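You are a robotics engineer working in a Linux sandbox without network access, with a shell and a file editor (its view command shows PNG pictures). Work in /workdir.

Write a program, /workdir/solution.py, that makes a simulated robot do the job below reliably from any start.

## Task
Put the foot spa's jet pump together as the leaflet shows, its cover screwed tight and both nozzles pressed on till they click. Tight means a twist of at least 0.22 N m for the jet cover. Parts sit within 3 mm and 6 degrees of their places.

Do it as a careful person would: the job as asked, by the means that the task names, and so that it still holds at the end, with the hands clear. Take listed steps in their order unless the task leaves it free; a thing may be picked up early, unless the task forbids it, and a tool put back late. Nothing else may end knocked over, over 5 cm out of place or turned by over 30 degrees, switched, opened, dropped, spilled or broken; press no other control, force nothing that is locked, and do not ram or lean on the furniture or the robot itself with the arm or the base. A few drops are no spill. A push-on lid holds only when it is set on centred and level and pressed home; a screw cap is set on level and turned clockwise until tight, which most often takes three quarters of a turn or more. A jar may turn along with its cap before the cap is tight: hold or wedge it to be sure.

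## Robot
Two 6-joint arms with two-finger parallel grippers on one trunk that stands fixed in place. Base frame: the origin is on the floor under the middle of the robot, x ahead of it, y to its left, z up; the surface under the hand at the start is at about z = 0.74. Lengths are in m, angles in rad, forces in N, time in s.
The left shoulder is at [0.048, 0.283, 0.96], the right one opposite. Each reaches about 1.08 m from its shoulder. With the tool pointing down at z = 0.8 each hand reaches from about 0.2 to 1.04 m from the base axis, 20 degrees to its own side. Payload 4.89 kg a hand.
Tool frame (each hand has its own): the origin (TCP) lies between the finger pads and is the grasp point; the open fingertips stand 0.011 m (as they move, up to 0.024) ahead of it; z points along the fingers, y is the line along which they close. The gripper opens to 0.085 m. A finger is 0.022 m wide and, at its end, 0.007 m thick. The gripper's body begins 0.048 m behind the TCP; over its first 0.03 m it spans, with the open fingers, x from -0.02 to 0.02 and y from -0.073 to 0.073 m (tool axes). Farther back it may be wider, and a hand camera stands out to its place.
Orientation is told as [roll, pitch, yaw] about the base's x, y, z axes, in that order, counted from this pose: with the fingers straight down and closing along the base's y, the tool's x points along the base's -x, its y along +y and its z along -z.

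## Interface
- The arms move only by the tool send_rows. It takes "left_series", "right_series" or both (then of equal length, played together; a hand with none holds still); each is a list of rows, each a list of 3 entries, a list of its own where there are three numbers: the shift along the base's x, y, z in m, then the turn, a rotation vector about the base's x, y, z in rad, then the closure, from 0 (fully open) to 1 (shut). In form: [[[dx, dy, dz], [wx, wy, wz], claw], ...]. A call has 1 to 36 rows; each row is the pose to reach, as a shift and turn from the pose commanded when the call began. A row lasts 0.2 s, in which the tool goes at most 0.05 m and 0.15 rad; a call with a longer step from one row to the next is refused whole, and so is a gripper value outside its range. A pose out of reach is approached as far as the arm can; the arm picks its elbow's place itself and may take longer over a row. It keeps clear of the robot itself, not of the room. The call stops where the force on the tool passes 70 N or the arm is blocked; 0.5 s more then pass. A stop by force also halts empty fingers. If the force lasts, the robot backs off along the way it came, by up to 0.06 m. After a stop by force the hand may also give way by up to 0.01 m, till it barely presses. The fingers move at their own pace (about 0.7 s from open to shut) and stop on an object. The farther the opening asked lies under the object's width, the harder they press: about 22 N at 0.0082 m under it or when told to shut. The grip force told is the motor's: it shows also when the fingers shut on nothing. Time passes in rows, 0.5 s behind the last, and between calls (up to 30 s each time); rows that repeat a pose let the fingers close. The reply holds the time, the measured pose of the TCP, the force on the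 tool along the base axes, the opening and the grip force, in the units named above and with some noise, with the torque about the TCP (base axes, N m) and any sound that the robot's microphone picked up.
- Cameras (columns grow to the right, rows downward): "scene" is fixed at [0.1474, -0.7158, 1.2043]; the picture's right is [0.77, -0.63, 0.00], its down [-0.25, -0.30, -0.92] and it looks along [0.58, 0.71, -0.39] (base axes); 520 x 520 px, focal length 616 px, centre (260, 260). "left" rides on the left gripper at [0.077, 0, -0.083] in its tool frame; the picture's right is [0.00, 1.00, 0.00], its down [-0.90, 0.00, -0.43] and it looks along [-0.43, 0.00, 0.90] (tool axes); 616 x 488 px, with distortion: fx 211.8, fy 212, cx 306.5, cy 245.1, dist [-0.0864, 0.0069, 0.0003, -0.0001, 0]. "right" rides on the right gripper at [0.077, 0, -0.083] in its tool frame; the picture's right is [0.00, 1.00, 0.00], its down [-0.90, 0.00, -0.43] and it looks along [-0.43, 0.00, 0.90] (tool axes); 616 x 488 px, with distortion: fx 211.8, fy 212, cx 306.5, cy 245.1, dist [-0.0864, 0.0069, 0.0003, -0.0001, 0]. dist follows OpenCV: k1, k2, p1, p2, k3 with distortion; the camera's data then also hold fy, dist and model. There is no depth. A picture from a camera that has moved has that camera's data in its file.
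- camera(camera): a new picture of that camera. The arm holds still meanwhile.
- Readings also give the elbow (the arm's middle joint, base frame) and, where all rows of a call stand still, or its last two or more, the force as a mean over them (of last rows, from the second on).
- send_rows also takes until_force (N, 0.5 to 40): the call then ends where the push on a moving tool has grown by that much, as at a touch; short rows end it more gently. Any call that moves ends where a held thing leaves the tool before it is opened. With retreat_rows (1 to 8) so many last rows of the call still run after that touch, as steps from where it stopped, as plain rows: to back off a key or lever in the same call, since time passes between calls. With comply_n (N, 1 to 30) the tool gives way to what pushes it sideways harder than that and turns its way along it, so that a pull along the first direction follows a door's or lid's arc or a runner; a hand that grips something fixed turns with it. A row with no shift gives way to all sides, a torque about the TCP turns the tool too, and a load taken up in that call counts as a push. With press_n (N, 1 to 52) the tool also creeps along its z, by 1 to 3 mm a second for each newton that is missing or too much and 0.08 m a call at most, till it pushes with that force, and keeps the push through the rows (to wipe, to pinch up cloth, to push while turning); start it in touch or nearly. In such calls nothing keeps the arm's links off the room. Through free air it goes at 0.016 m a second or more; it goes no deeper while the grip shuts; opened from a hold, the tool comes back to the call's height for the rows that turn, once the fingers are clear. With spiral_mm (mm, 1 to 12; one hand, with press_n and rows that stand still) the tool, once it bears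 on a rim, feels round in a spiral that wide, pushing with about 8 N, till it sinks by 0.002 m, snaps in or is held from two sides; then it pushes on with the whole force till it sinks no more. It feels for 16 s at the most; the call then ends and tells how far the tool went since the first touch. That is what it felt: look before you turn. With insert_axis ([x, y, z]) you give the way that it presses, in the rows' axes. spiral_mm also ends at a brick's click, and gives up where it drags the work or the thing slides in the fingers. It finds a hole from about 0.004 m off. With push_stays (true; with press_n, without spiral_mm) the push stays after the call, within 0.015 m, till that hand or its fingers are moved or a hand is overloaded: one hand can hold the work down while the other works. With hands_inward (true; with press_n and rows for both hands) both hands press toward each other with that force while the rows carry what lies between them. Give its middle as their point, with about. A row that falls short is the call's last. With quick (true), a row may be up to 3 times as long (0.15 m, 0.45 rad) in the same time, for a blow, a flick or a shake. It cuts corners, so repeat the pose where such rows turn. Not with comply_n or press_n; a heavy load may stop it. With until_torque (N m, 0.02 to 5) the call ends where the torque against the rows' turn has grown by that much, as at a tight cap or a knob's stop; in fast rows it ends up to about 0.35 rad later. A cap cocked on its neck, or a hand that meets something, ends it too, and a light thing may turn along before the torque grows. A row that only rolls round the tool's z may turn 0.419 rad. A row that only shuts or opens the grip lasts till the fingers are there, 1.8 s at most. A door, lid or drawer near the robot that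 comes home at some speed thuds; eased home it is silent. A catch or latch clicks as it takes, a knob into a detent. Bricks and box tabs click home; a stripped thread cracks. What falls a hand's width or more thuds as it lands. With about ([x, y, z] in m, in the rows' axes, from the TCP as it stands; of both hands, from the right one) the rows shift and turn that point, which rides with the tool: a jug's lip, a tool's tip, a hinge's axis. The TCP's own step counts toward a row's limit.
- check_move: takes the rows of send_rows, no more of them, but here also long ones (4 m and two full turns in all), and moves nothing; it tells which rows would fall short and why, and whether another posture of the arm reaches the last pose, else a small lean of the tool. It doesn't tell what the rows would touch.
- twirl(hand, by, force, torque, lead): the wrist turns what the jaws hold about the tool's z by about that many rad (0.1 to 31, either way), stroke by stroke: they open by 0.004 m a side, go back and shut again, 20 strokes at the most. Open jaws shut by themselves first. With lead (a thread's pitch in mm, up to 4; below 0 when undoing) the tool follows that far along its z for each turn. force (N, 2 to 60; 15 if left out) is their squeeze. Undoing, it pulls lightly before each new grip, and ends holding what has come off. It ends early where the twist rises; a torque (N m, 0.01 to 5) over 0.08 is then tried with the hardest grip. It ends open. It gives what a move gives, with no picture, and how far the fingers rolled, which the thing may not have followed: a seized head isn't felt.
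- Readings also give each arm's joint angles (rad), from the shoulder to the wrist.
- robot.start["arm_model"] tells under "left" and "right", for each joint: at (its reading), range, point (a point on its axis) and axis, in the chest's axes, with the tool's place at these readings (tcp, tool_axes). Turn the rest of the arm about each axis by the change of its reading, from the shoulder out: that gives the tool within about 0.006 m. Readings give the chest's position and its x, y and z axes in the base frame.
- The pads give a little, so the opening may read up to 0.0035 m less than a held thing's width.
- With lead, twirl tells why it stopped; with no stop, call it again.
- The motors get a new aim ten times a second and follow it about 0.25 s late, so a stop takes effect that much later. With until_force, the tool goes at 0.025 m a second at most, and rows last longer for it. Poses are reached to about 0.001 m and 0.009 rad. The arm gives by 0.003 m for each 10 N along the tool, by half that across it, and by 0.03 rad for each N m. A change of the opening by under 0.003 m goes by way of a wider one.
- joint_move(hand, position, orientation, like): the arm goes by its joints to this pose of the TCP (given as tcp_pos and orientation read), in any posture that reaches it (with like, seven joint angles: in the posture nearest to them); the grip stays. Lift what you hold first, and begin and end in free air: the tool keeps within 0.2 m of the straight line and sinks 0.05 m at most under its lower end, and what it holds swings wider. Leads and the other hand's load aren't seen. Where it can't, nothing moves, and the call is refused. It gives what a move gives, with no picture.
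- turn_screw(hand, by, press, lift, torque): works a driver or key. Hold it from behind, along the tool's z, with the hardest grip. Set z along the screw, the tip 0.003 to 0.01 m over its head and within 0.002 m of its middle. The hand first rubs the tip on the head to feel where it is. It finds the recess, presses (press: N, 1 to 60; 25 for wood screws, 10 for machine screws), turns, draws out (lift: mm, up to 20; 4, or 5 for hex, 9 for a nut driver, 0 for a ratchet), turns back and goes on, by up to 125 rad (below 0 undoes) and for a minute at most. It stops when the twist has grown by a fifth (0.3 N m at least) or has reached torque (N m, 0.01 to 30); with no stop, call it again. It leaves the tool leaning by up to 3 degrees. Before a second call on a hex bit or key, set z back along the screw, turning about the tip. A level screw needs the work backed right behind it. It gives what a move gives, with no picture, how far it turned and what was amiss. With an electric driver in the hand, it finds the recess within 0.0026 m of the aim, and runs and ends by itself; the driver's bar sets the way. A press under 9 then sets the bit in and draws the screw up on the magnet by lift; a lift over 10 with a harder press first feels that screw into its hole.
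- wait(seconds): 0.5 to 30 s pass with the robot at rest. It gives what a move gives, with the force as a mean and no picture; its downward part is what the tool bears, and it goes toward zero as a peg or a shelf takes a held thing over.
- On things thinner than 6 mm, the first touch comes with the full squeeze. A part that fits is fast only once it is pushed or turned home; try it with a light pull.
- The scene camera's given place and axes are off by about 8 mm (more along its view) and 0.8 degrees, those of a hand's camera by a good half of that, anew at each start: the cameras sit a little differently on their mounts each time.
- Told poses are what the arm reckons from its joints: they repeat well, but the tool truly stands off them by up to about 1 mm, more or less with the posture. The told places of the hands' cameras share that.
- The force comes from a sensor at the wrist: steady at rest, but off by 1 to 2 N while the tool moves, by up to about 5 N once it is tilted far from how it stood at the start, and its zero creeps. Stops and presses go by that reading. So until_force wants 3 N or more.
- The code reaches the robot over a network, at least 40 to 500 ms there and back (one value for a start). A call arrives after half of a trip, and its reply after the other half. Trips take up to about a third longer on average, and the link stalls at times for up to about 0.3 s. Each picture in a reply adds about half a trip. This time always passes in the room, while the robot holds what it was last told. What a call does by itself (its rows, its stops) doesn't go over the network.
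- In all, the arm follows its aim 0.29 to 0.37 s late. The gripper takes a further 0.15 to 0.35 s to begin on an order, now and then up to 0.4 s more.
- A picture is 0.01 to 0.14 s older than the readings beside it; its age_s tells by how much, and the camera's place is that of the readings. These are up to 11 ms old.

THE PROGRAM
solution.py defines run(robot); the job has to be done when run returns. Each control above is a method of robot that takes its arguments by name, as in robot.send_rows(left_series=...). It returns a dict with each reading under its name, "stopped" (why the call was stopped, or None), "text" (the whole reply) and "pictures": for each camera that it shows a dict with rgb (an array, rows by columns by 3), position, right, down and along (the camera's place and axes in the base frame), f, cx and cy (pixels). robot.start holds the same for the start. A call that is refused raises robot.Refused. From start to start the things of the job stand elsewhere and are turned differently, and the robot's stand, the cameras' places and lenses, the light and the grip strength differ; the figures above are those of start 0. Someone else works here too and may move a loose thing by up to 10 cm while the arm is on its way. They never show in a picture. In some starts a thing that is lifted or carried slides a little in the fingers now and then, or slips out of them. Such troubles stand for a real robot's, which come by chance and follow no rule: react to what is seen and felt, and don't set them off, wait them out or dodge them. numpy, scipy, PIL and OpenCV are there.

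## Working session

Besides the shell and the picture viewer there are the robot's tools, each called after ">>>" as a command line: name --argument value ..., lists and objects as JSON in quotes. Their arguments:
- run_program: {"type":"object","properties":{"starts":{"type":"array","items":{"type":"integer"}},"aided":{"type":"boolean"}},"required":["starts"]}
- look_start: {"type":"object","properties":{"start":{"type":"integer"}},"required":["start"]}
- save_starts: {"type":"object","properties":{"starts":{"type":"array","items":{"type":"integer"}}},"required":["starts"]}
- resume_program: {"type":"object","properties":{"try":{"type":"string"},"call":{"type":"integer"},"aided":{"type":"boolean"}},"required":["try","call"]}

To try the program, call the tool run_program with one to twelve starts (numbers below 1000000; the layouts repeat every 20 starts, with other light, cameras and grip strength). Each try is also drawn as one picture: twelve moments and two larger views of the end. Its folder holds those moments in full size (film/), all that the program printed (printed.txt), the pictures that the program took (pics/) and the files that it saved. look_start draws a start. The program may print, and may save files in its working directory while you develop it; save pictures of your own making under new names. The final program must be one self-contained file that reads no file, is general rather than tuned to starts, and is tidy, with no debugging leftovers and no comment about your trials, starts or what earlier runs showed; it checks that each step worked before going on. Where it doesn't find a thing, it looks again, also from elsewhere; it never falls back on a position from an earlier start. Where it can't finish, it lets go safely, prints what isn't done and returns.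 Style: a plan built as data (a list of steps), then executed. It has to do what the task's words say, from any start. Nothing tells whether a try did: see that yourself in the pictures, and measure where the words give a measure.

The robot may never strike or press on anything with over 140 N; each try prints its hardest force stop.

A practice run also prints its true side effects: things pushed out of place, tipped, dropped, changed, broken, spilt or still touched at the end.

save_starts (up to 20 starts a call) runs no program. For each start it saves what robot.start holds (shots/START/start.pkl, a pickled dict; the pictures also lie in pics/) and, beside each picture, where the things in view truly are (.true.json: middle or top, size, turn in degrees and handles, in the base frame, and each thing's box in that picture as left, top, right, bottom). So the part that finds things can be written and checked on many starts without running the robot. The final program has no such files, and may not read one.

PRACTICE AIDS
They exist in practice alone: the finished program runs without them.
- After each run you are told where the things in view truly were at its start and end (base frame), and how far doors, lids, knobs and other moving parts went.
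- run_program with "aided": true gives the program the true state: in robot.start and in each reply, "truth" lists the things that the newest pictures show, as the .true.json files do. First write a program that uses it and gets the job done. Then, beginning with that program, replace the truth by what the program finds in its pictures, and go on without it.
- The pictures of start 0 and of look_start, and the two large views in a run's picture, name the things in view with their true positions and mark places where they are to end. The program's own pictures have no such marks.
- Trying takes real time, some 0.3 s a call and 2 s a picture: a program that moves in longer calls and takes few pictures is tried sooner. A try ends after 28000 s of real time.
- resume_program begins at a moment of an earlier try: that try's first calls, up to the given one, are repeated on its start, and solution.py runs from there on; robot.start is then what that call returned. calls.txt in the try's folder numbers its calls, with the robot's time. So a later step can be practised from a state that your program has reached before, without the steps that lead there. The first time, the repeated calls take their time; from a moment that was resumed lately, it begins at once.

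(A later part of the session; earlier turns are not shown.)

```bash
cd /workdir && sed -n 1000,1551p solution.py
```

```text
            cost += crowding(clearance)
            if clearance > -0.02 and cost < least:
                best, least = grip, cost
    return best


def upright_grips(part, foot, spouts=None):
    yaws = [yaw for yaw in around(32) if spouts is None or abs(wrap(yaw - spouts, np.pi)) < 0.5]
    return [Grip(part, foot, yaw) for yaw in yaws]


def fallen_grips(part, foot, yaw, tilt):
    if 2 * part.radius > FULL_GAP:
        raise Trouble(f"the {part.name} has turned over, and is too wide to be gripped like that")
    if tilt > np.pi - 0.15:
        return [Grip(part, foot, yaw, np.pi) for yaw in around(32)]
    grips = [Grip(part, foot, yaw, tilt)]
    if part in (SHAFT, BUSH):           # their two ends are alike
        grips.append(Grip(part, foot + pose(yaw, tilt).apply(part.height * UP), yaw + np.pi, np.pi - tilt))
    return grips


def hover(hand, place, turn, z=TRAVEL_Z):
    hand.travel(hand.in_reach(at(place, z), turn), turn, FULL_GAP)


def close_on(hand, tcp, width):
    """Goes down round something and grips it."""
    if hand.lower(tcp, step=0.004):
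        if hand.pos[2] > tcp[2] + 0.003:
            raise Trouble("the fingers met something on their way down")
        hand.move(hand.aim + 0.001 * UP)
    hand.set_gap(0)
    if abs(hand.gap - width) > 0.004:
        raise Trouble("the fingers did not close on the part")


def pick_up(grip, spouts=None):
    hand = grip.hand
    if grip.tilt:
        hover(hand, grip.tcp, grip.turn)
    hand.move(hand.in_reach(grip.tcp + (0.03 if grip.tilt else 0.017) * UP, grip.turn), grip.turn, grip.gap)
    close_on(hand, grip.tcp, grip.width)
    held = grip.turn.inv().apply(grip.foot - hand.pos) * [1, 0, 1]
    hand.load = Load(grip.part, held, grip.lean - grip.tilt, 0.0 if spouts is None else spouts - grip.yaw)
    hand.move(hand.aim + 0.015 * UP, speed=0.08)
    return hand


def three_views(hand, place, ahead=0.0):
    """Pictures from three sides, with the TCP this far beyond the place."""
    views = []
    for twist in (-2.0, 0.0, 2.0):
        yaw = hand.bearing(place) + twist
        tcp = hand.in_reach(place + ahead * heading(yaw), pose(yaw))
        (hand.move if views else hand.travel)(tcp, pose(yaw), FULL_GAP)
        views.append(hand.look())
    return views


def take_upright(bench, view, part, edges, foot):
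    """Measures a standing part from above and from close by, and picks it up if it is there."""
    hand = bench.hand
    foot, agreement = measure(view, edges, foot, 0.008)
    if agreement < 0.35:
        return None
    spouts = find_spouts(view, foot)[1] if part is COVER else None
    grip = best_grip(bench, [hand], upright_grips(part, foot, spouts))
    if grip is None:
        return None
    hover(hand, foot, grip.turn)
    close = hand.in_reach(grip.tcp + (part.height - part.grip + 0.012) * UP, grip.turn)
    hand.move(close, grip.turn, FULL_GAP if part.radius > 0.03 else grip.gap)
    grip.foot, agreement = measure(hand.look(), edges, foot, 0.006)
    if agreement > (0.7 if part is NOZZLE else 0.4):
        return pick_up(grip, spouts)
    bench.look_round()
    return None


def take(bench, part, sighting):
    """Looks closely at a sighting; if the part is there, returns the hand that has taken it up."""
    xy, rest = sighting.xy, TABLE_Z + SHAFT_HOLE_Z * (sighting.name == "block")
    edges = BARE_SHAFT_EDGES if sighting.name == "shaft" else part.edges
    bench.forget(xy, part.radius + 0.008)
    grip = best_grip(bench, bench.hands.values(), upright_grips(part, at(xy, rest)))
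    if grip is None:
        return None
    hand = bench.use(grip.hand)
    hover(hand, xy, grip.turn)
    view = bench.note(hand.look())
    again = [s.xy for s in bench.seen if s.name == sighting.name and apart(s.xy, xy) < 0.03]
    xy = again[0] if again else xy
    bench.forget(xy, part.radius + 0.008)
    if part in bench.upset:
        views, posts = three_views(hand, at(xy, RIM_Z + 0.045)), bench.posts()
        foot, yaw, tilt, contrast = resting_pose(views, part, xy, posts[apart(posts, xy) < 0.17])
        if contrast > 0.5 and tilt > UPRIGHT:
            grip = best_grip(bench, [hand], fallen_grips(part, foot, yaw, tilt))
            return grip and pick_up(grip)
        if contrast > 0.35 and tilt < UPRIGHT:
            xy = foot
    if take_upright(bench, view, part, edges, at(xy, rest)):
        return hand
    if again:
        bench.upset.add(part)
    return None


def set_down_pose(load):
    """The lean at which the load stands on the table as upright as it can, and the TCP from there."""
    for lean in np.linspace(max(load.lean, -1.45), 0, 80):
        turn = pose(0, lean)
        tcp = SHAPES[load.part.name].depth(lean - load.lean) * UP - turn.apply(load.foot)
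        if tcp[2] + (turn.apply(BODY[:, :3])[:, 2] - BODY[:, 3]).min() > 0.003:
            break
    return lean, tcp


def free_place(bench, hand, lean, offset):
    """A roomy place from which a part can be taken up again, and the hand's yaw there."""
    posts, fitters, places = bench.posts(), bench.fitters(), []
    leans = (lean, 0.0, 0.6) if hand.load.lean < -2 else (lean, 0.0)
    twists = (0.0, 0.8, -0.8, 1.5, -1.5) if lean < -0.5 else (0.0,)
    feet = at(MIDDLE - [0.09, 0], TABLE_Z) + grid((0.18, 0.03), (0.45, 0.03), (0, 1))
    for foot, twist in product(feet, twists):
        yaw = hand.bearing(foot) + twist
        tcp, turns = foot + pose(yaw).apply(offset), [pose(yaw, each) for each in leans]
        stretch = max(*(hand.stretch(at(tcp, TRAVEL_Z), turn) for turn in turns),
                      min(fitter.stretch(at(foot, TRAVEL_Z), pose(yaw)) for fitter in fitters))
        free = (apart(posts, foot) - posts[:, 3]).min() - hand.load.part.radius
        cost = (crowding(free / 3) + 50 * max(0, stretch - 0.95)
                + 0.1 * apart(foot, hand.aim) + 0.01 * abs(twist))
        if not places or cost < places[-1][0]:
            cost += crowding(min(hand.room(posts, tcp + 0.03 * UP, turn, FULL_GAP) for turn in turns) / 1.5)
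            if not places or cost < places[-1][0]:
                places.append((cost, foot, yaw))
    return places[-1][1:]


def set_aside(bench, hand):
    """Stands the held part on a free place, as upright as the hand can."""
    part, (lean, offset) = hand.load.part, set_down_pose(hand.load)
    foot, yaw = free_place(bench, hand, lean, offset)
    tcp = foot + pose(yaw).apply(offset)
    hand.travel(at(tcp, TRAVEL_Z), pose(yaw))
    hand.travel(tcp + max(0.055, 2 * part.radius) * UP, pose(yaw, lean))
    if not hand.lower(tcp + 0.006 * UP, step=0.005):
        hand.lower(tcp - 0.003 * UP, 3.0, 0.0007)
    let_go(hand, SPARE_GAP)
    hand.move(hand.aim, pose(yaw))
    bench.seen.insert(0, Sighting(part.name, foot[:2], 1.0))


def let_go(hand, spare=LOOSE_GAP):
    hand.set_gap(hand.gap + spare)
    hand.move(hand.in_reach(at(hand.aim, max(hand.aim[2], TRAVEL_Z)), hand.turn))


def fetch(bench, part):
    """Returns a hand that holds the part upright and reaches the pump with it."""
    for _ in range(6):
        hand = next(filter(None, (take(bench, part, sighting) for sighting in bench.search(part))), None)
        if hand is None:
            raise Trouble(f"the {part.name} was not found")
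        if hand.load.lean == 0 and hand in bench.fitters():
            return hand
        set_aside(bench, hand)
    raise Trouble(f"the {part.name} could not be stood up")


# ---------------------------------------------------------------- taking stray parts out of the pump

def lift_out(bench, part):
    """Takes to the table what the hand at work has just gripped in the pump, if anything."""
    hand = bench.hand
    if hand.gap < EMPTY_GAP:
        return let_go(hand)
    bench.upset.add(part)
    hand.load = Load(part, -tip_length(hand.gap) * UP, 0.0, 0.0)
    hand.move(at(hand.aim, TRAVEL_Z), speed=0.05)
    return set_aside(bench, hand)


def find_stray(hand, part):
    """The footprint and z of this part if it lies in the housing but off its axis; else None."""
    views = three_views(hand, at(hand.housing, RIM_Z + 0.055), 0.04)
    footprint, z = footprint_in_housing(views, part, hand.housing)
    if len(footprint) < (15 if part is SHAFT else 50):      # the shaft hides most of a bush that is on it
        return None
    off = max(apart(footprint.mean(0), hand.housing), apart(footprint, hand.housing).max() - part.radius)
    return (footprint, z) if off > 0.005 else None


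def stray_grip(bench, part, footprint):
    """The middle, yaw and gap with which the fingers get deepest round a footprint, and how deep."""
    grips, bearing = [], bench.hand.bearing(bench.housing)
    for twist, shift in product(wrap(around(24) / 2, np.pi), np.arange(-0.01, 0.011, 0.002)):
        turn = pose(bearing + twist)
        x, y, _ = turn.inv().apply(footprint).T
        between = y[abs(x - x.mean() - shift) < FINGER_HALF + MM]
        if len(between):
            middle = np.array([x.mean() + shift, (between.min() + between.max()) / 2, 0])
            gap = min(FULL_GAP, np.ptp(between) + LOOSE_GAP)
            finger = FINGER_SECTION + (0, gap / 2, 0)
            radii = apart(turn.apply(middle + np.vstack([finger, -finger])), bench.hand.housing)
            barred = radii.max() > BORE or (part is not SHAFT and radii.min() < SHAFT.radius)
            depth = RIM_Z if barred else FLOOR_Z
            grips.append((2 * depth + gap + 2 * abs(shift) + 0.004 * abs(twist - bench.twist),
                          turn.apply(middle), bearing + twist, gap, depth))
    return min(grips, key=lambda grip: grip[0])[1:]


def roll_inward(hand, place):
    """Rolls something that lies against the housing's wall towards the middle, under the fingertips."""
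    outward = unit(at(place[:2] - hand.housing, 0))
    tcp = at(hand.housing, FLOOR_Z + tip_length(NARROW_GAP)) + 0.021 * outward
    stroke = np.clip(2 * (0.031 - apart(place, hand.housing)), 0.008, 0.025)
    hand.travel(at(tcp, TRAVEL_Z), hand.level(tcp, np.arctan2(outward[1], outward[0])))
    hand.set_gap(NARROW_GAP)
    hand.lower(tcp, 3.0)
    hand.play(-0.001 * UP, NO_TURN, (0.5, 1))
    hand.play(-stroke * outward, NO_TURN, evenly(12))
    let_go(hand, 0.0)


def fish_out(bench, part):
    """Looks whether the part lies loose in the housing, and takes it out if so; returns whether it did."""
    hand = bench.fitter()
    for tries in range(8):
        stray = find_stray(hand, part)
        if stray is None:
            return tries > 0
        footprint, z = stray
        middle, yaw, gap, depth = stray_grip(bench, part, footprint)
        if depth > z + 0.02 and part is not IMPELLER:
            roll_inward(hand, footprint.mean(0))
            continue
        hand.travel(at(middle, TRAVEL_Z), pose(yaw))
        hand.set_gap(gap)
        hand.lower(at(middle, depth + tip_length(gap) - 0.006), 3.0)
        hand.move(hand.aim + (tip_length(part.width) - tip_length(gap) + 0.0015) * UP)
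        hand.set_gap(0)
        bench.setbacks += 1
        lift_out(bench, part)
    raise Stuck(f"the {part.name} has fallen into the housing and does not come out")


# ---------------------------------------------------------------- the steps

RIM_VIEWS = ((0.05, 0.103, 0.0), (0.0, 0.043, 1.3), (0.0, 0.043, 0.0), (0.0, 0.043, -1.3))
FEELS = [np.sqrt(k) * heading(2.4 * k) * (0.7, 0.52, 0) * MM for k in range(40)]     # a spiral, in tool axes
TOLERANCE = 0.0015
PINCHES = (1.57, 0.0, 0.78, -0.78, 0.1)     # twists of the wrist
SNAP_FORCE, PRESS_FORCE, TOUCH_FORCE = 16.0, 22.0, 6.0
SNUG_TWIST, TIGHT_TWIST = 0.15, 0.36
THREAD_TURN = np.radians(533)       # from where the cover is set on until it is tight
PITCH = (COVER.seat - COVER_TIGHT_Z) / THREAD_TURN


def find_pump(bench):
    for lookout in LOOKOUTS:
        found = spot(bench.look_from(lookout), "housing")
        if found and found[0][0] > 0.55:
            bench.housing = found[0][1]
            return
    raise Trouble("the pump was not found")


def survey(bench, side):
    """Measures this hand and its camera against the housing, then looks the bench over."""
    hand, views, rims = bench.use(bench.hands[side]), [], []
    bearing = hand.bearing(bench.housing)
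    for ahead, height, twist in RIM_VIEWS:
        turn = pose(bearing + twist + bench.twist / 4)
        middle = np.mean(rims, 0) if rims else bench.housing
        place = hand.in_reach(at(middle, RIM_Z + height) + ahead * heading(bearing), turn)
        (hand.move if views else hand.travel)(place, turn, FULL_GAP)
        views.append(hand.look())
        rims.append(measure(views[-1], RIM_EDGES, at(middle, RIM_Z), 0.022, 0.015)[0])
    mount, housing, agreement = fit_housing(views, rims, hand.mount)
    if agreement < 0.55:
        find_pump(bench)
        raise Trouble("the housing's rim was not made out")
    hand.mount, hand.housing, bench.housing = mount, housing, housing
    bench.plate_yaw, bench.leaflet = plate_yaw(views[0], housing), leaflet_face(views[0], housing)
    if hand in bench.fitters():
        error = feel_top(hand, housing, bearing, NARROW_GAP, FLOOR_Z - 0.006) - FLOOR_Z
        hand.z_error = np.clip(hand.z_error + error, -0.002, 0.002)
    for lookout in LOOKOUTS[1:5]:
        if (lookout[1] > 0) == (side == "left"):
            bench.note(bench.look_from(lookout))


def feel_in(hand, part, goal):
    """Lowers the held part to its seat, trying places close by if it catches.

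    The cover is only set on: it would swing in the fingers, and centres itself when let go.
    """
    held, fall = hand.turn.apply(hand.load.foot), part.catch - part.seat
    clear, stops = hand.aim[2], []

    def sink(shift):
        tcp = at(goal, part.seat) + hand.turn.apply(shift) - held
        if stops:
            hand.move(at(hand.aim, clear))
            hand.move(at(tcp, clear))
        hand.lower(tcp - 0.004 * UP, step=0.0015)
        return hand.pos[2] - tcp[2]

    for shift in FEELS:
        stops.append(sink(shift))
        if part is COVER or stops[-1] < fall / 2 or np.ptp(stops) > 0.6 * fall:
            break
    else:
        raise Trouble(f"the {part.name} did not find its way in")
    deepest = next(i for i, stop in enumerate(stops) if stop < min(stops) + 0.0005)
    if deepest < len(stops) - 1:
        sink(FEELS[deepest])


def fit(bench, part, spout=0):
    """Fetches a part and sets it in its place."""
    hand = fetch(bench, part)
    goal = bench.goal(hand, spout)
    yaw = hand.bearing(goal)
    if part is COVER:
        yaw = bench.plate_yaw + THREAD_TURN - hand.load.yaw
    if part is NOZZLE:
        yaw = bench.spout_yaw
    turn = hand.level(goal, yaw)
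    hand.travel(at(goal, part.catch + 0.007) - turn.apply(hand.load.foot), turn)
    feel_in(hand, part, goal)
    if part is NOZZLE:
        hand.lower(hand.aim - 0.02 * UP, SNAP_FORCE, 0.001)
    let_go(hand)


def feel_top(hand, xy, yaw, gap, lowest):
    """The z at which the fingertips, this far apart, meet something; at the least `lowest`."""
    reach = tip_length(gap) + hand.z_error
    hand.travel(at(xy, TRAVEL_Z), hand.level(xy, yaw))
    hand.set_gap(gap)
    hand.lower(at(xy, lowest + reach), TOUCH_FORCE)
    z = hand.pos[2] - reach
    let_go(hand)
    return z


def feel_foot(bench, part, spout=0):
    """Touches the top of a part in the pump; returns its foot's z, or None if nothing is there."""
    hand = bench.fitter()
    yaw, gap = bench.spout_yaw if spout else hand.yaw, max(NARROW_GAP, part.width - LOOSE_GAP)
    empty = {SCREEN: IMPELLER.home + IMPELLER.height + 0.002,
             COVER: RIM_Z + 0.003}.get(part, part.home + part.height - 0.002)
    z = feel_top(hand, bench.goal(hand, spout), yaw, gap, empty - 0.003)
    return z - part.height if z > empty else None


def pinch(hand, part, foot, twist):
    """Centres and rights a part that has caught, by a grip at its top."""
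    turn = pose(hand.bearing(foot) + twist)
    tcp = foot + (part.height + tip_length(part.width) - 0.006) * UP
    hand.travel(at(tcp, TRAVEL_Z), turn)
    hand.set_gap(FULL_GAP if part.radius > BORE else part.width + 2 * LOOSE_GAP)
    hand.lower(tcp)
    hand.set_gap(0)
    if part is NOZZLE:
        hand.lower(hand.aim - 0.02 * UP, PRESS_FORCE, 0.001)


def look_at_cover(bench, z):
    """The middle and the spouts' direction of the cover on the housing, whose foot is at this z."""
    hand = bench.hand
    yaw = hand.bearing(hand.housing) + bench.twist / 2
    hover(hand, at(hand.housing, 0) + 0.06 * heading(yaw), pose(yaw))
    return find_spouts(hand.look(), at(hand.housing, z))


def cover_is_centred(bench, z):
    with suppress(Trouble):
        return apart(look_at_cover(bench, z)[0], bench.hand.housing) < TOLERANCE
    bench.setbacks += 1
    return False


def sits_right(bench, part, spout, z):
    """Whether a part with its foot at this z is home: the cover also centred, a nozzle clicked on."""
    if z is None or abs(z - part.home) > TOLERANCE:
        return False
    if part is NOZZLE:
        return apart(bench.hand.click, bench.goal(bench.hand, spout)) < NOZZLE.radius
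    return part is not COVER or cover_is_centred(bench, z)


def is_home(bench, part, spout=0):
    """Feels the part's height in the pump. One that has caught is righted, or else taken out again."""
    for twist in PINCHES:
        z = feel_foot(bench, part, spout)
        home = sits_right(bench, part, spout, z)
        in_doubt = part in bench.upset or not home
        if in_doubt and part in (SHAFT, BUSH, IMPELLER) and fish_out(bench, part):
            return False
        if home or z is None:
            return bool(home)
        z = z if z > part.home - 0.003 else part.catch
        pinch(bench.hand, part, at(bench.goal(bench.hand, spout), z), twist)
        if twist != PINCHES[-1]:
            let_go(bench.hand)
    lift_out(bench, part)
    return False


def tighten(hand, slack, steps):
    """Turns on in small steps; returns whether the twist grew from slack to a tight one."""
    for _ in range(steps):
        hand.play(NO_SHIFT, -0.03 * UP, (0.5, 1))
        if hand.twist - slack > TIGHT_TWIST:
            return True
    return False


def reach_round_boss(bench, hand, z, height, gap):
    """Opens the hand over the cover, between its spouts, with the wrist wound back for a stroke."""
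    bearing = hand.bearing(hand.housing)
    twist = (look_at_cover(bench, z)[1] - bearing - MAX_TWIST) % np.pi + MAX_TWIST - np.pi
    tcp = at(hand.housing, z + height + tip_length(COVER.width))
    hand.move(hand.in_reach(at(tcp, TRAVEL_Z), hand.turn), pose(bearing + twist), gap)
    hand.move(at(tcp, z + COVER.height + 0.028))
    return tcp, twist


def screw_cover(bench):
    """Turns the cover by its boss, stroke by stroke, until it is tight."""
    hand, z = bench.fitter(), feel_foot(bench, COVER)
    if z is None:
        raise Stuck("the cover is no longer on the housing")
    for _ in range(6):
        tcp, twist = reach_round_boss(bench, hand, z, COVER.grip, COVER.width + 0.012)
        slack, stroke = hand.twist, min(np.pi, twist + MAX_TWIST - 0.4)
        close_on(hand, tcp, COVER.width)
        snug = hand.play(-PITCH * stroke * UP * (z > COVER_TIGHT_Z), -stroke * UP,
                         evenly(24), until_torque=SNUG_TWIST)
        z = max(COVER_TIGHT_Z, z - PITCH * stroke)
        tight = snug and tighten(hand, slack, 12)
        let_go(hand)
        if snug:
            break
    if not tight:
        # The pads slide on the boss: the sides of the open fingers push the spouts round instead.
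        tcp, _ = reach_round_boss(bench, hand, z, 0.012, 0.057)
        hand.lower(tcp)
        hand.play(NO_SHIFT, -0.9 * UP, evenly(8), until_torque=SNUG_TWIST)
        tight = tighten(hand, slack, 30)
        hand.play(NO_SHIFT, 0.2 * UP, (0.5, 1))
        let_go(hand)
    if not tight:
        raise Trouble("the twist did not rise far enough")
    bench.spout_yaw = look_at_cover(bench, COVER_TIGHT_Z)[1]


def cover_is_tight(bench):
    if bench.spout_yaw is None:
        return False
    z = feel_foot(bench, COVER)
    if z is None or z > COVER_TIGHT_Z + TOLERANCE:
        raise Stuck("the cover is tight but not down on its seat")
    return True


def stand_clear(bench):
    """Takes the hands back to where they began, the one at work first."""
    for hand in sorted(bench.hands.values(), key=lambda hand: hand is not bench.hand):
        hand.travel(hand.origin, pose(0))


# ---------------------------------------------------------------- the plan

@dataclass(frozen=True)
class Step:
    """An action raises Trouble if it fails. Where there is a check, that decides."""
    text: str
    action: Callable
    check: Callable = None
    arguments: tuple = ()

    @property
    def parts(self):
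        return {each for each in self.arguments if isinstance(each, Part)}


PLAN = [
    Step("find the pump", find_pump),
    Step("look the bench over from the right", survey, None, ("right",)),
    Step("look the bench over from the left", survey, None, ("left",)),
    Step("stand the shaft in the housing", fit, is_home, (SHAFT,)),
    Step("slide the thrust bush onto the shaft", fit, is_home, (BUSH,)),
    Step("slide the impeller onto the shaft", fit, is_home, (IMPELLER,)),
    Step("lay the hair screen on its ledge", fit, is_home, (SCREEN,)),
    Step("set the jet cover on", fit, is_home, (COVER,)),
    Step("screw the jet cover tight", screw_cover, cover_is_tight),
    Step("press the first nozzle on", fit, is_home, (NOZZLE, 1)),
    Step("press the second nozzle on", fit, is_home, (NOZZLE, -1)),
    Step("take the hands clear", stand_clear),
]
TRIES = 8


def carry_out(bench, step, troubles):
    """Tries a step until it has worked; returns whether it has."""

    def attempt(function, *arguments):
        try:
            return function(bench, *arguments) is not False
        except troubles as trouble:
            print(f"Trouble at '{step.text}': {trouble}")
            bench.setbacks += 1
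            bench.upset |= step.parts
            empty_hand(bench, troubles)
            with suppress(*troubles):
                bench.look_round()
            return False

    for _ in range(TRIES):
        done = attempt(step.action, *step.arguments)
        if attempt(step.check, *step.arguments) if step.check else done:
            return True
        bench.upset |= step.parts
    return False


def empty_hand(bench, troubles):
    """Puts down what the hand at work holds, and lifts it clear."""
    for _ in range(TRIES):
        with suppress(*troubles):
            return set_aside(bench, bench.hand) if bench.hand.load else let_go(bench.hand)


def run(robot):
    bench, troubles, steps = Bench(robot), (Trouble, robot.Refused), list(PLAN)
    try:
        while steps and carry_out(bench, steps[0], troubles):
            steps.pop(0)
    except Stuck as reason:
        print(f"Giving up: {reason}")
    if steps:
        empty_hand(bench, troubles)
        with suppress(*troubles):
            stand_clear(bench)
        print("Not done: " + "; ".join(step.text for step in steps))
    else:
        print("The jet pump is assembled.")
```

>>> run_program --starts '[400,401,402,403,404,405,406,407,408,409,410,411]'

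```text
start 400: the program ran to its end; ended at 513 s after 262 calls; force stops 0; side effects: none; picture: runs/034_start400/film.png
truly, at the start (base frame, m): ceramic shaft middle [0.705, 0.116, 0.765], turned -80.0 degrees; thrust bush middle [0.683, 0.189, 0.744], turned 89.0 degrees; impeller middle [0.812, 0.211, 0.751], turned 168.0 degrees; hair screen middle [0.897, 0.035, 0.748], turned -107.0 degrees; jet cover middle [0.674, -0.395, 0.754], turned -150.0 degrees; jet nozzle middle [0.813, -0.164, 0.749], turned -127.0 degrees; jet nozzle middle [0.756, -0.108, 0.749], turned -92.0 degrees; drying block middle [0.705, 0.116, 0.749], turned -80.0 degrees
truly, at the end (base frame, m): hair screen middle [0.757, 0.009, 0.85], turned -100.0 degrees; jet cover middle [0.757, 0.01, 0.853], turned 90.0 degrees; jet nozzle middle [0.757, -0.026, 0.86], turned -48.0 degrees; jet nozzle middle [0.757, 0.046, 0.86], turned -69.0 degrees; drying block middle [0.705, 0.116, 0.749], turned -80.0 degrees
The jet pump is assembled.

start 401: the program ran to its end; ended at 655 s after 307 calls; force stops 0; side effects: none; picture: runs/034_start401/film.png
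truly, at the start (base frame, m): ceramic shaft middle [0.546, 0.113, 0.765], turned -98.0 degrees; thrust bush middle [0.607, 0.38, 0.744], turned 48.0 degrees; impeller middle [0.784, 0.25, 0.751], turned -108.0 degrees; hair screen middle [0.659, -0.134, 0.748], turned -138.0 degrees; jet cover middle [0.695, -0.304, 0.754], turned 173.0 degrees; jet nozzle middle [0.529, -0.254, 0.749], turned -89.0 degrees; jet nozzle middle [0.749, -0.095, 0.749], turned -107.0 degrees; drying block middle [0.546, 0.113, 0.749], turned -98.0 degrees
truly, at the end (base frame, m): ceramic shaft middle [0.657, 0.059, 0.818], turned -96.0 degrees; impeller middle [0.657, 0.059, 0.829], turned 156.0 degrees; hair screen middle [0.657, 0.06, 0.85], turned 172.0 degrees; jet cover middle [0.657, 0.06, 0.853], turned 89.0 degrees; jet nozzle middle [0.656, 0.024, 0.86], turned 68.0 degrees; jet nozzle middle [0.658, 0.096, 0.86], turned 19.0 degrees; drying block middle [0.546, 0.113, 0.749], turned -98.0 degrees
Trouble at 'slide the impeller onto the shaft': it slipped out of the fingers
Trouble at 'set the jet cover on': it slipped out of the fingers
The jet pump is assembled.

start 402: the program ran to its end; ended at 457 s after 233 calls; force stops 0; side effects: none; picture: runs/034_start402/film.png
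truly, at the start (base frame, m): ceramic shaft middle [0.775, 0.241, 0.765], turned -74.0 degrees; thrust bush middle [0.894, 0.065, 0.744], turned 30.0 degrees; impeller middle [0.607, 0.105, 0.751], turned 168.0 degrees; hair screen middle [0.64, -0.012, 0.748], turned 5.0 degrees; jet cover middle [0.856, -0.073, 0.754], turned 43.0 degrees; jet nozzle middle [0.733, -0.084, 0.749], turned 26.0 degrees; jet nozzle middle [0.792, -0.215, 0.749], turned 108.0 degrees; drying block middle [0.775, 0.241, 0.749], turned -74.0 degrees
truly, at the end (base frame, m): impeller middle [0.757, 0.06, 0.829], turned 179.0 degrees; hair screen middle [0.757, 0.06, 0.85], turned 10.0 degrees; jet cover middle [0.757, 0.06, 0.853], turned -91.0 degrees; jet nozzle middle [0.758, 0.096, 0.86], turned 115.0 degrees; jet nozzle middle [0.756, 0.024, 0.86], turned -158.0 degrees; drying block middle [0.775, 0.241, 0.749], turned -74.0 degrees
The jet pump is assembled.

start 403: the program ran to its end; ended at 541 s after 257 calls; force stops 0; side effects: none; picture: runs/034_start403/film.png
truly, at the start (base frame, m): ceramic shaft middle [0.58, 0.239, 0.765], turned -124.0 degrees; thrust bush middle [0.602, 0.019, 0.744], turned 91.0 degrees; impeller middle [0.712, -0.014, 0.751], turned 170.0 degrees; hair screen middle [0.806, 0.277, 0.748], turned 132.0 degrees; jet cover middle [0.669, -0.122, 0.754], turned 73.0 degrees; jet nozzle middle [0.835, 0.105, 0.749], turned 56.0 degrees; jet nozzle middle [0.766, -0.122, 0.749], turned 73.0 degrees; drying block middle [0.58, 0.239, 0.749], turned -124.0 degrees
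truly, at the end (base frame, m): jet cover middle [0.707, 0.11, 0.853], turned -91.0 degrees; jet nozzle middle [0.706, 0.074, 0.86], turned 21.0 degrees; jet nozzle middle [0.708, 0.146, 0.86], turned 155.0 degrees; drying block middle [0.58, 0.239, 0.749], turned -124.0 degrees
The jet pump is assembled.

start 404: the program ran to its end; ended at 465 s after 231 calls; force stops 0; side effects: none; picture: runs/034_start404/film.png
truly, at the start (base frame, m): ceramic shaft middle [0.792, 0.133, 0.765], turned -63.0 degrees; thrust bush middle [0.601, 0.081, 0.744], turned -151.0 degrees; impeller middle [0.618, 0.201, 0.751], turned -119.0 degrees; hair screen middle [0.728, -0.1, 0.748], turned -44.0 degrees; jet cover middle [0.749, -0.248, 0.754], turned -101.0 degrees; jet nozzle middle [0.543, -0.059, 0.749], turned 19.0 degrees; jet nozzle middle [0.52, -0.103, 0.749], turned 153.0 degrees; drying block middle [0.792, 0.133, 0.749], turned -63.0 degrees
truly, at the end (base frame, m): impeller middle [0.708, 0.06, 0.829], turned -131.0 degrees; hair screen middle [0.707, 0.06, 0.85], turned -28.0 degrees; jet cover middle [0.707, 0.06, 0.853], turned 91.0 degrees; jet nozzle middle [0.706, 0.096, 0.86], turned 73.0 degrees; jet nozzle middle [0.708, 0.024, 0.86], turned -138.0 degrees; drying block middle [0.792, 0.133, 0.749], turned -63.0 degrees
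The jet pump is assembled.

start 405: the program ran to its end; ended at 443 s after 232 calls; force stops 0; side effects: none; picture: runs/034_start405/film.png
truly, at the start (base frame, m): ceramic shaft middle [0.665, 0.135, 0.765], turned -92.0 degrees; thrust bush middle [0.656, 0.203, 0.744], turned 137.0 degrees; impeller middle [0.823, 0.21, 0.751], turned -131.0 degrees; hair screen middle [0.81, -0.044, 0.748], turned -80.0 degrees; jet cover middle [0.761, -0.348, 0.754], turned 52.0 degrees; jet nozzle middle [0.815, -0.21, 0.749], turned 25.0 degrees; jet nozzle middle [0.57, -0.22, 0.749], turned 158.0 degrees; drying block middle [0.665, 0.135, 0.749], turned -92.0 degrees
truly, at the end (base frame, m): hair screen middle [0.707, -0.04, 0.85], turned 40.0 degrees; jet cover middle [0.707, -0.04, 0.853], turned -89.0 degrees; jet nozzle middle [0.706, -0.004, 0.86], turned 109.0 degrees; jet nozzle middle [0.708, -0.076, 0.86], turned -121.0 degrees; drying block middle [0.665, 0.135, 0.749], turned -92.0 degrees
The jet pump is assembled.

start 406: the program ran to its end; ended at 502 s after 234 calls; force stops 0; side effects: none; picture: runs/034_start406/film.png
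truly, at the start (base frame, m): ceramic shaft middle [0.558, 0.139, 0.765], turned -86.0 degrees; thrust bush middle [0.65, 0.392, 0.744], turned 87.0 degrees; impeller middle [0.804, 0.295, 0.751], turned -127.0 degrees; hair screen middle [0.752, -0.119, 0.748], turned 132.0 degrees; jet cover middle [0.797, 0.023, 0.754], turned -53.0 degrees; jet nozzle middle [0.612, -0.018, 0.749], turned 73.0 degrees; jet nozzle middle [0.69, -0.303, 0.749], turned 97.0 degrees; drying block middle [0.558, 0.139, 0.749], turned -86.0 degrees
truly, at the end (base frame, m): impeller middle [0.658, 0.109, 0.829], turned -142.0 degrees; jet cover middle [0.657, 0.11, 0.853], turned -93.0 degrees; jet nozzle middle [0.655, 0.074, 0.86], turned 138.0 degrees; jet nozzle middle [0.659, 0.146, 0.86], turned -175.0 degrees; drying block middle [0.558, 0.139, 0.749], turned -86.0 degrees
The jet pump is assembled.

start 407: the program ran to its end; ended at 526 s after 265 calls; force stops 0; side effects: none; picture: runs/034_start407/film.png
truly, at the start (base frame, m): ceramic shaft middle [0.737, 0.265, 0.765], turned -55.0 degrees; thrust bush middle [0.793, 0.082, 0.744], turned -6.0 degrees; impeller middle [0.498, 0.276, 0.751], turned 9.0 degrees; hair screen middle [0.549, 0.075, 0.748], turned 148.0 degrees; jet cover middle [0.706, -0.05, 0.754], turned -32.0 degrees; jet nozzle middle [0.815, -0.046, 0.749], turned -25.0 degrees; jet nozzle middle [0.582, -0.269, 0.749], turned 111.0 degrees; drying block middle [0.737, 0.265, 0.749], turned -55.0 degrees
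truly, at the end (base frame, m): jet cover middle [0.657, 0.16, 0.853], turned 95.0 degrees; jet nozzle middle [0.66, 0.124, 0.86], turned -18.0 degrees; jet nozzle middle [0.654, 0.196, 0.86], turned 109.0 degrees; drying block middle [0.737, 0.265, 0.749], turned -55.0 degrees
Trouble at 'set the jet cover on': it slipped out of the fingers
The jet pump is assembled.

start 408: the program ran to its end; ended at 478 s after 249 calls; force stops 0; side effects: none; picture: runs/034_start408/film.png
truly, at the start (base frame, m): ceramic shaft middle [0.798, 0.068, 0.765], turned -108.0 degrees; thrust bush middle [0.703, 0.107, 0.744], turned -7.0 degrees; impeller middle [0.706, 0.235, 0.751], turned -141.0 degrees; hair screen middle [0.816, -0.357, 0.748], turned 84.0 degrees; jet cover middle [0.82, -0.211, 0.754], turned 0.0 degrees; jet nozzle middle [0.593, 0.013, 0.749], turned -120.0 degrees; jet nozzle middle [0.587, -0.176, 0.749], turned -38.0 degrees; drying block middle [0.798, 0.068, 0.749], turned -108.0 degrees
truly, at the end (base frame, m): impeller middle [0.707, -0.04, 0.829], turned -167.0 degrees; jet cover middle [0.707, -0.04, 0.853], turned -89.0 degrees; jet nozzle middle [0.706, -0.004, 0.86], turned -52.0 degrees; jet nozzle middle [0.708, -0.076, 0.86], turned -36.0 degrees; drying block middle [0.798, 0.068, 0.749], turned -108.0 degrees
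The jet pump is assembled.

start 409: the program ran to its end; ended at 603 s after 304 calls; force stops 0; side effects: none; picture: runs/034_start409/film.png
truly, at the start (base frame, m): ceramic shaft middle [0.733, 0.288, 0.765], turned -102.0 degrees; thrust bush middle [0.701, 0.202, 0.744], turned -124.0 degrees; impeller middle [0.925, 0.252, 0.751], turned -56.0 degrees; hair screen middle [0.617, 0.055, 0.748], turned -68.0 degrees; jet cover middle [0.882, -0.038, 0.754], turned 94.0 degrees; jet nozzle middle [0.715, -0.15, 0.749], turned 179.0 degrees; jet nozzle middle [0.73, -0.04, 0.749], turned -62.0 degrees; drying block middle [0.733, 0.288, 0.749], turned -102.0 degrees
truly, at the end (base frame, m): jet cover middle [0.757, 0.11, 0.853], turned -89.0 degrees; jet nozzle middle [0.756, 0.146, 0.86], turned -6.0 degrees; jet nozzle middle [0.758, 0.074, 0.86], turned 163.0 degrees; drying block middle [0.733, 0.288, 0.749], turned -102.0 degrees
The jet pump is assembled.

start 410: the program ran to its end; ended at 500 s after 245 calls; force stops 0; side effects: none; picture: runs/034_start410/film.png
truly, at the start (base frame, m): ceramic shaft middle [0.695, 0.174, 0.765], turned -62.0 degrees; thrust bush middle [0.737, 0.314, 0.744], turned 98.0 degrees; impeller middle [0.787, 0.259, 0.751], turned -93.0 degrees; hair screen middle [0.846, 0.064, 0.748], turned 54.0 degrees; jet cover middle [0.594, -0.276, 0.754], turned -153.0 degrees; jet nozzle middle [0.837, -0.264, 0.749], turned 173.0 degrees; jet nozzle middle [0.849, -0.073, 0.749], turned -123.0 degrees; drying block middle [0.695, 0.174, 0.749], turned -62.0 degrees
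truly, at the end (base frame, m): hair screen middle [0.707, 0.06, 0.85], turned 82.0 degrees; jet cover middle [0.707, 0.06, 0.853], turned 89.0 degrees; jet nozzle middle [0.708, 0.096, 0.86], turned -98.0 degrees; jet nozzle middle [0.706, 0.024, 0.86], turned -45.0 degrees; drying block middle [0.695, 0.174, 0.749], turned -62.0 degrees
The jet pump is assembled.

start 411: the program ran to its end; ended at 547 s after 261 calls; force stops 0; side effects: none; picture: runs/034_start411/film.png
truly, at the start (base frame, m): ceramic shaft middle [0.709, 0.138, 0.765], turned -74.0 degrees; thrust bush middle [0.596, -0.062, 0.744], turned -19.0 degrees; impeller middle [0.847, 0.126, 0.751], turned 23.0 degrees; hair screen middle [0.658, -0.292, 0.748], turned 78.0 degrees; jet cover middle [0.79, -0.158, 0.754], turned -148.0 degrees; jet nozzle middle [0.846, -0.035, 0.749], turned -20.0 degrees; jet nozzle middle [0.593, -0.163, 0.749], turned 57.0 degrees; drying block middle [0.709, 0.138, 0.749], turned -74.0 degrees
truly, at the end (base frame, m): impeller middle [0.707, -0.041, 0.829], turned 9.0 degrees; jet cover middle [0.707, -0.04, 0.853], turned 88.0 degrees; jet nozzle middle [0.705, -0.076, 0.86], turned 13.0 degrees; jet nozzle middle [0.709, -0.004, 0.86], turned 134.0 degrees; drying block middle [0.709, 0.138, 0.749], turned -74.0 degrees
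The jet pump is assembled.
```

```bash
cd /workdir && python3 my/ends.py 034; ls runs/034_start409; cat my/ends.py; for d in runs/034_start4*; do echo $d; cat $d/printed.txt | head; done; sed -n 1,5p runs/034_start409/calls.txt
```

```text
calls.txt
film
film.png
pics
printed.txt
solution.py
import sys,glob,cv2,numpy as np
ims=[]
for d in sorted(sum([glob.glob(f'/workdir/runs/{p}*') for p in sys.argv[1:]],[])):
    im=cv2.imread(d+'/film.png')[600:,120:520].copy(); im=cv2.resize(im[70:330,70:330],(320,320),interpolation=cv2.INTER_CUBIC)
    cv2.putText(im,d.split('start')[-1],(4,16),0,.55,(0,255,255),2); ims.append(im)
ims+=[ims[0]*0]*(-len(ims)%4)
cv2.imwrite('/workdir/my/a.png',np.vstack([np.hstack(ims[i:i+4]) for i in range(0,len(ims),4)]))
runs/034_start400
The jet pump is assembled.
runs/034_start401
Trouble at 'slide the impeller onto the shaft': it slipped out of the fingers
Trouble at 'set the jet cover on': it slipped out of the fingers
The jet pump is assembled.
runs/034_start402
The jet pump is assembled.
runs/034_start403
The jet pump is assembled.
runs/034_start404
The jet pump is assembled.
runs/034_start405
The jet pump is assembled.
runs/034_start406
The jet pump is assembled.
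runs/034_start407
Trouble at 'set the jet cover on': it slipped out of the fingers
The jet pump is assembled.
runs/034_start408
The jet pump is assembled.
runs/034_start409
The jet pump is assembled.
runs/034_start410
The jet pump is assembled.
runs/034_start411
The jet pump is assembled.
1 2.9 s send_rows
2 5.5 s send_rows
3 5.5 s camera
4 7.7 s send_rows
5 7.8 s camera
```

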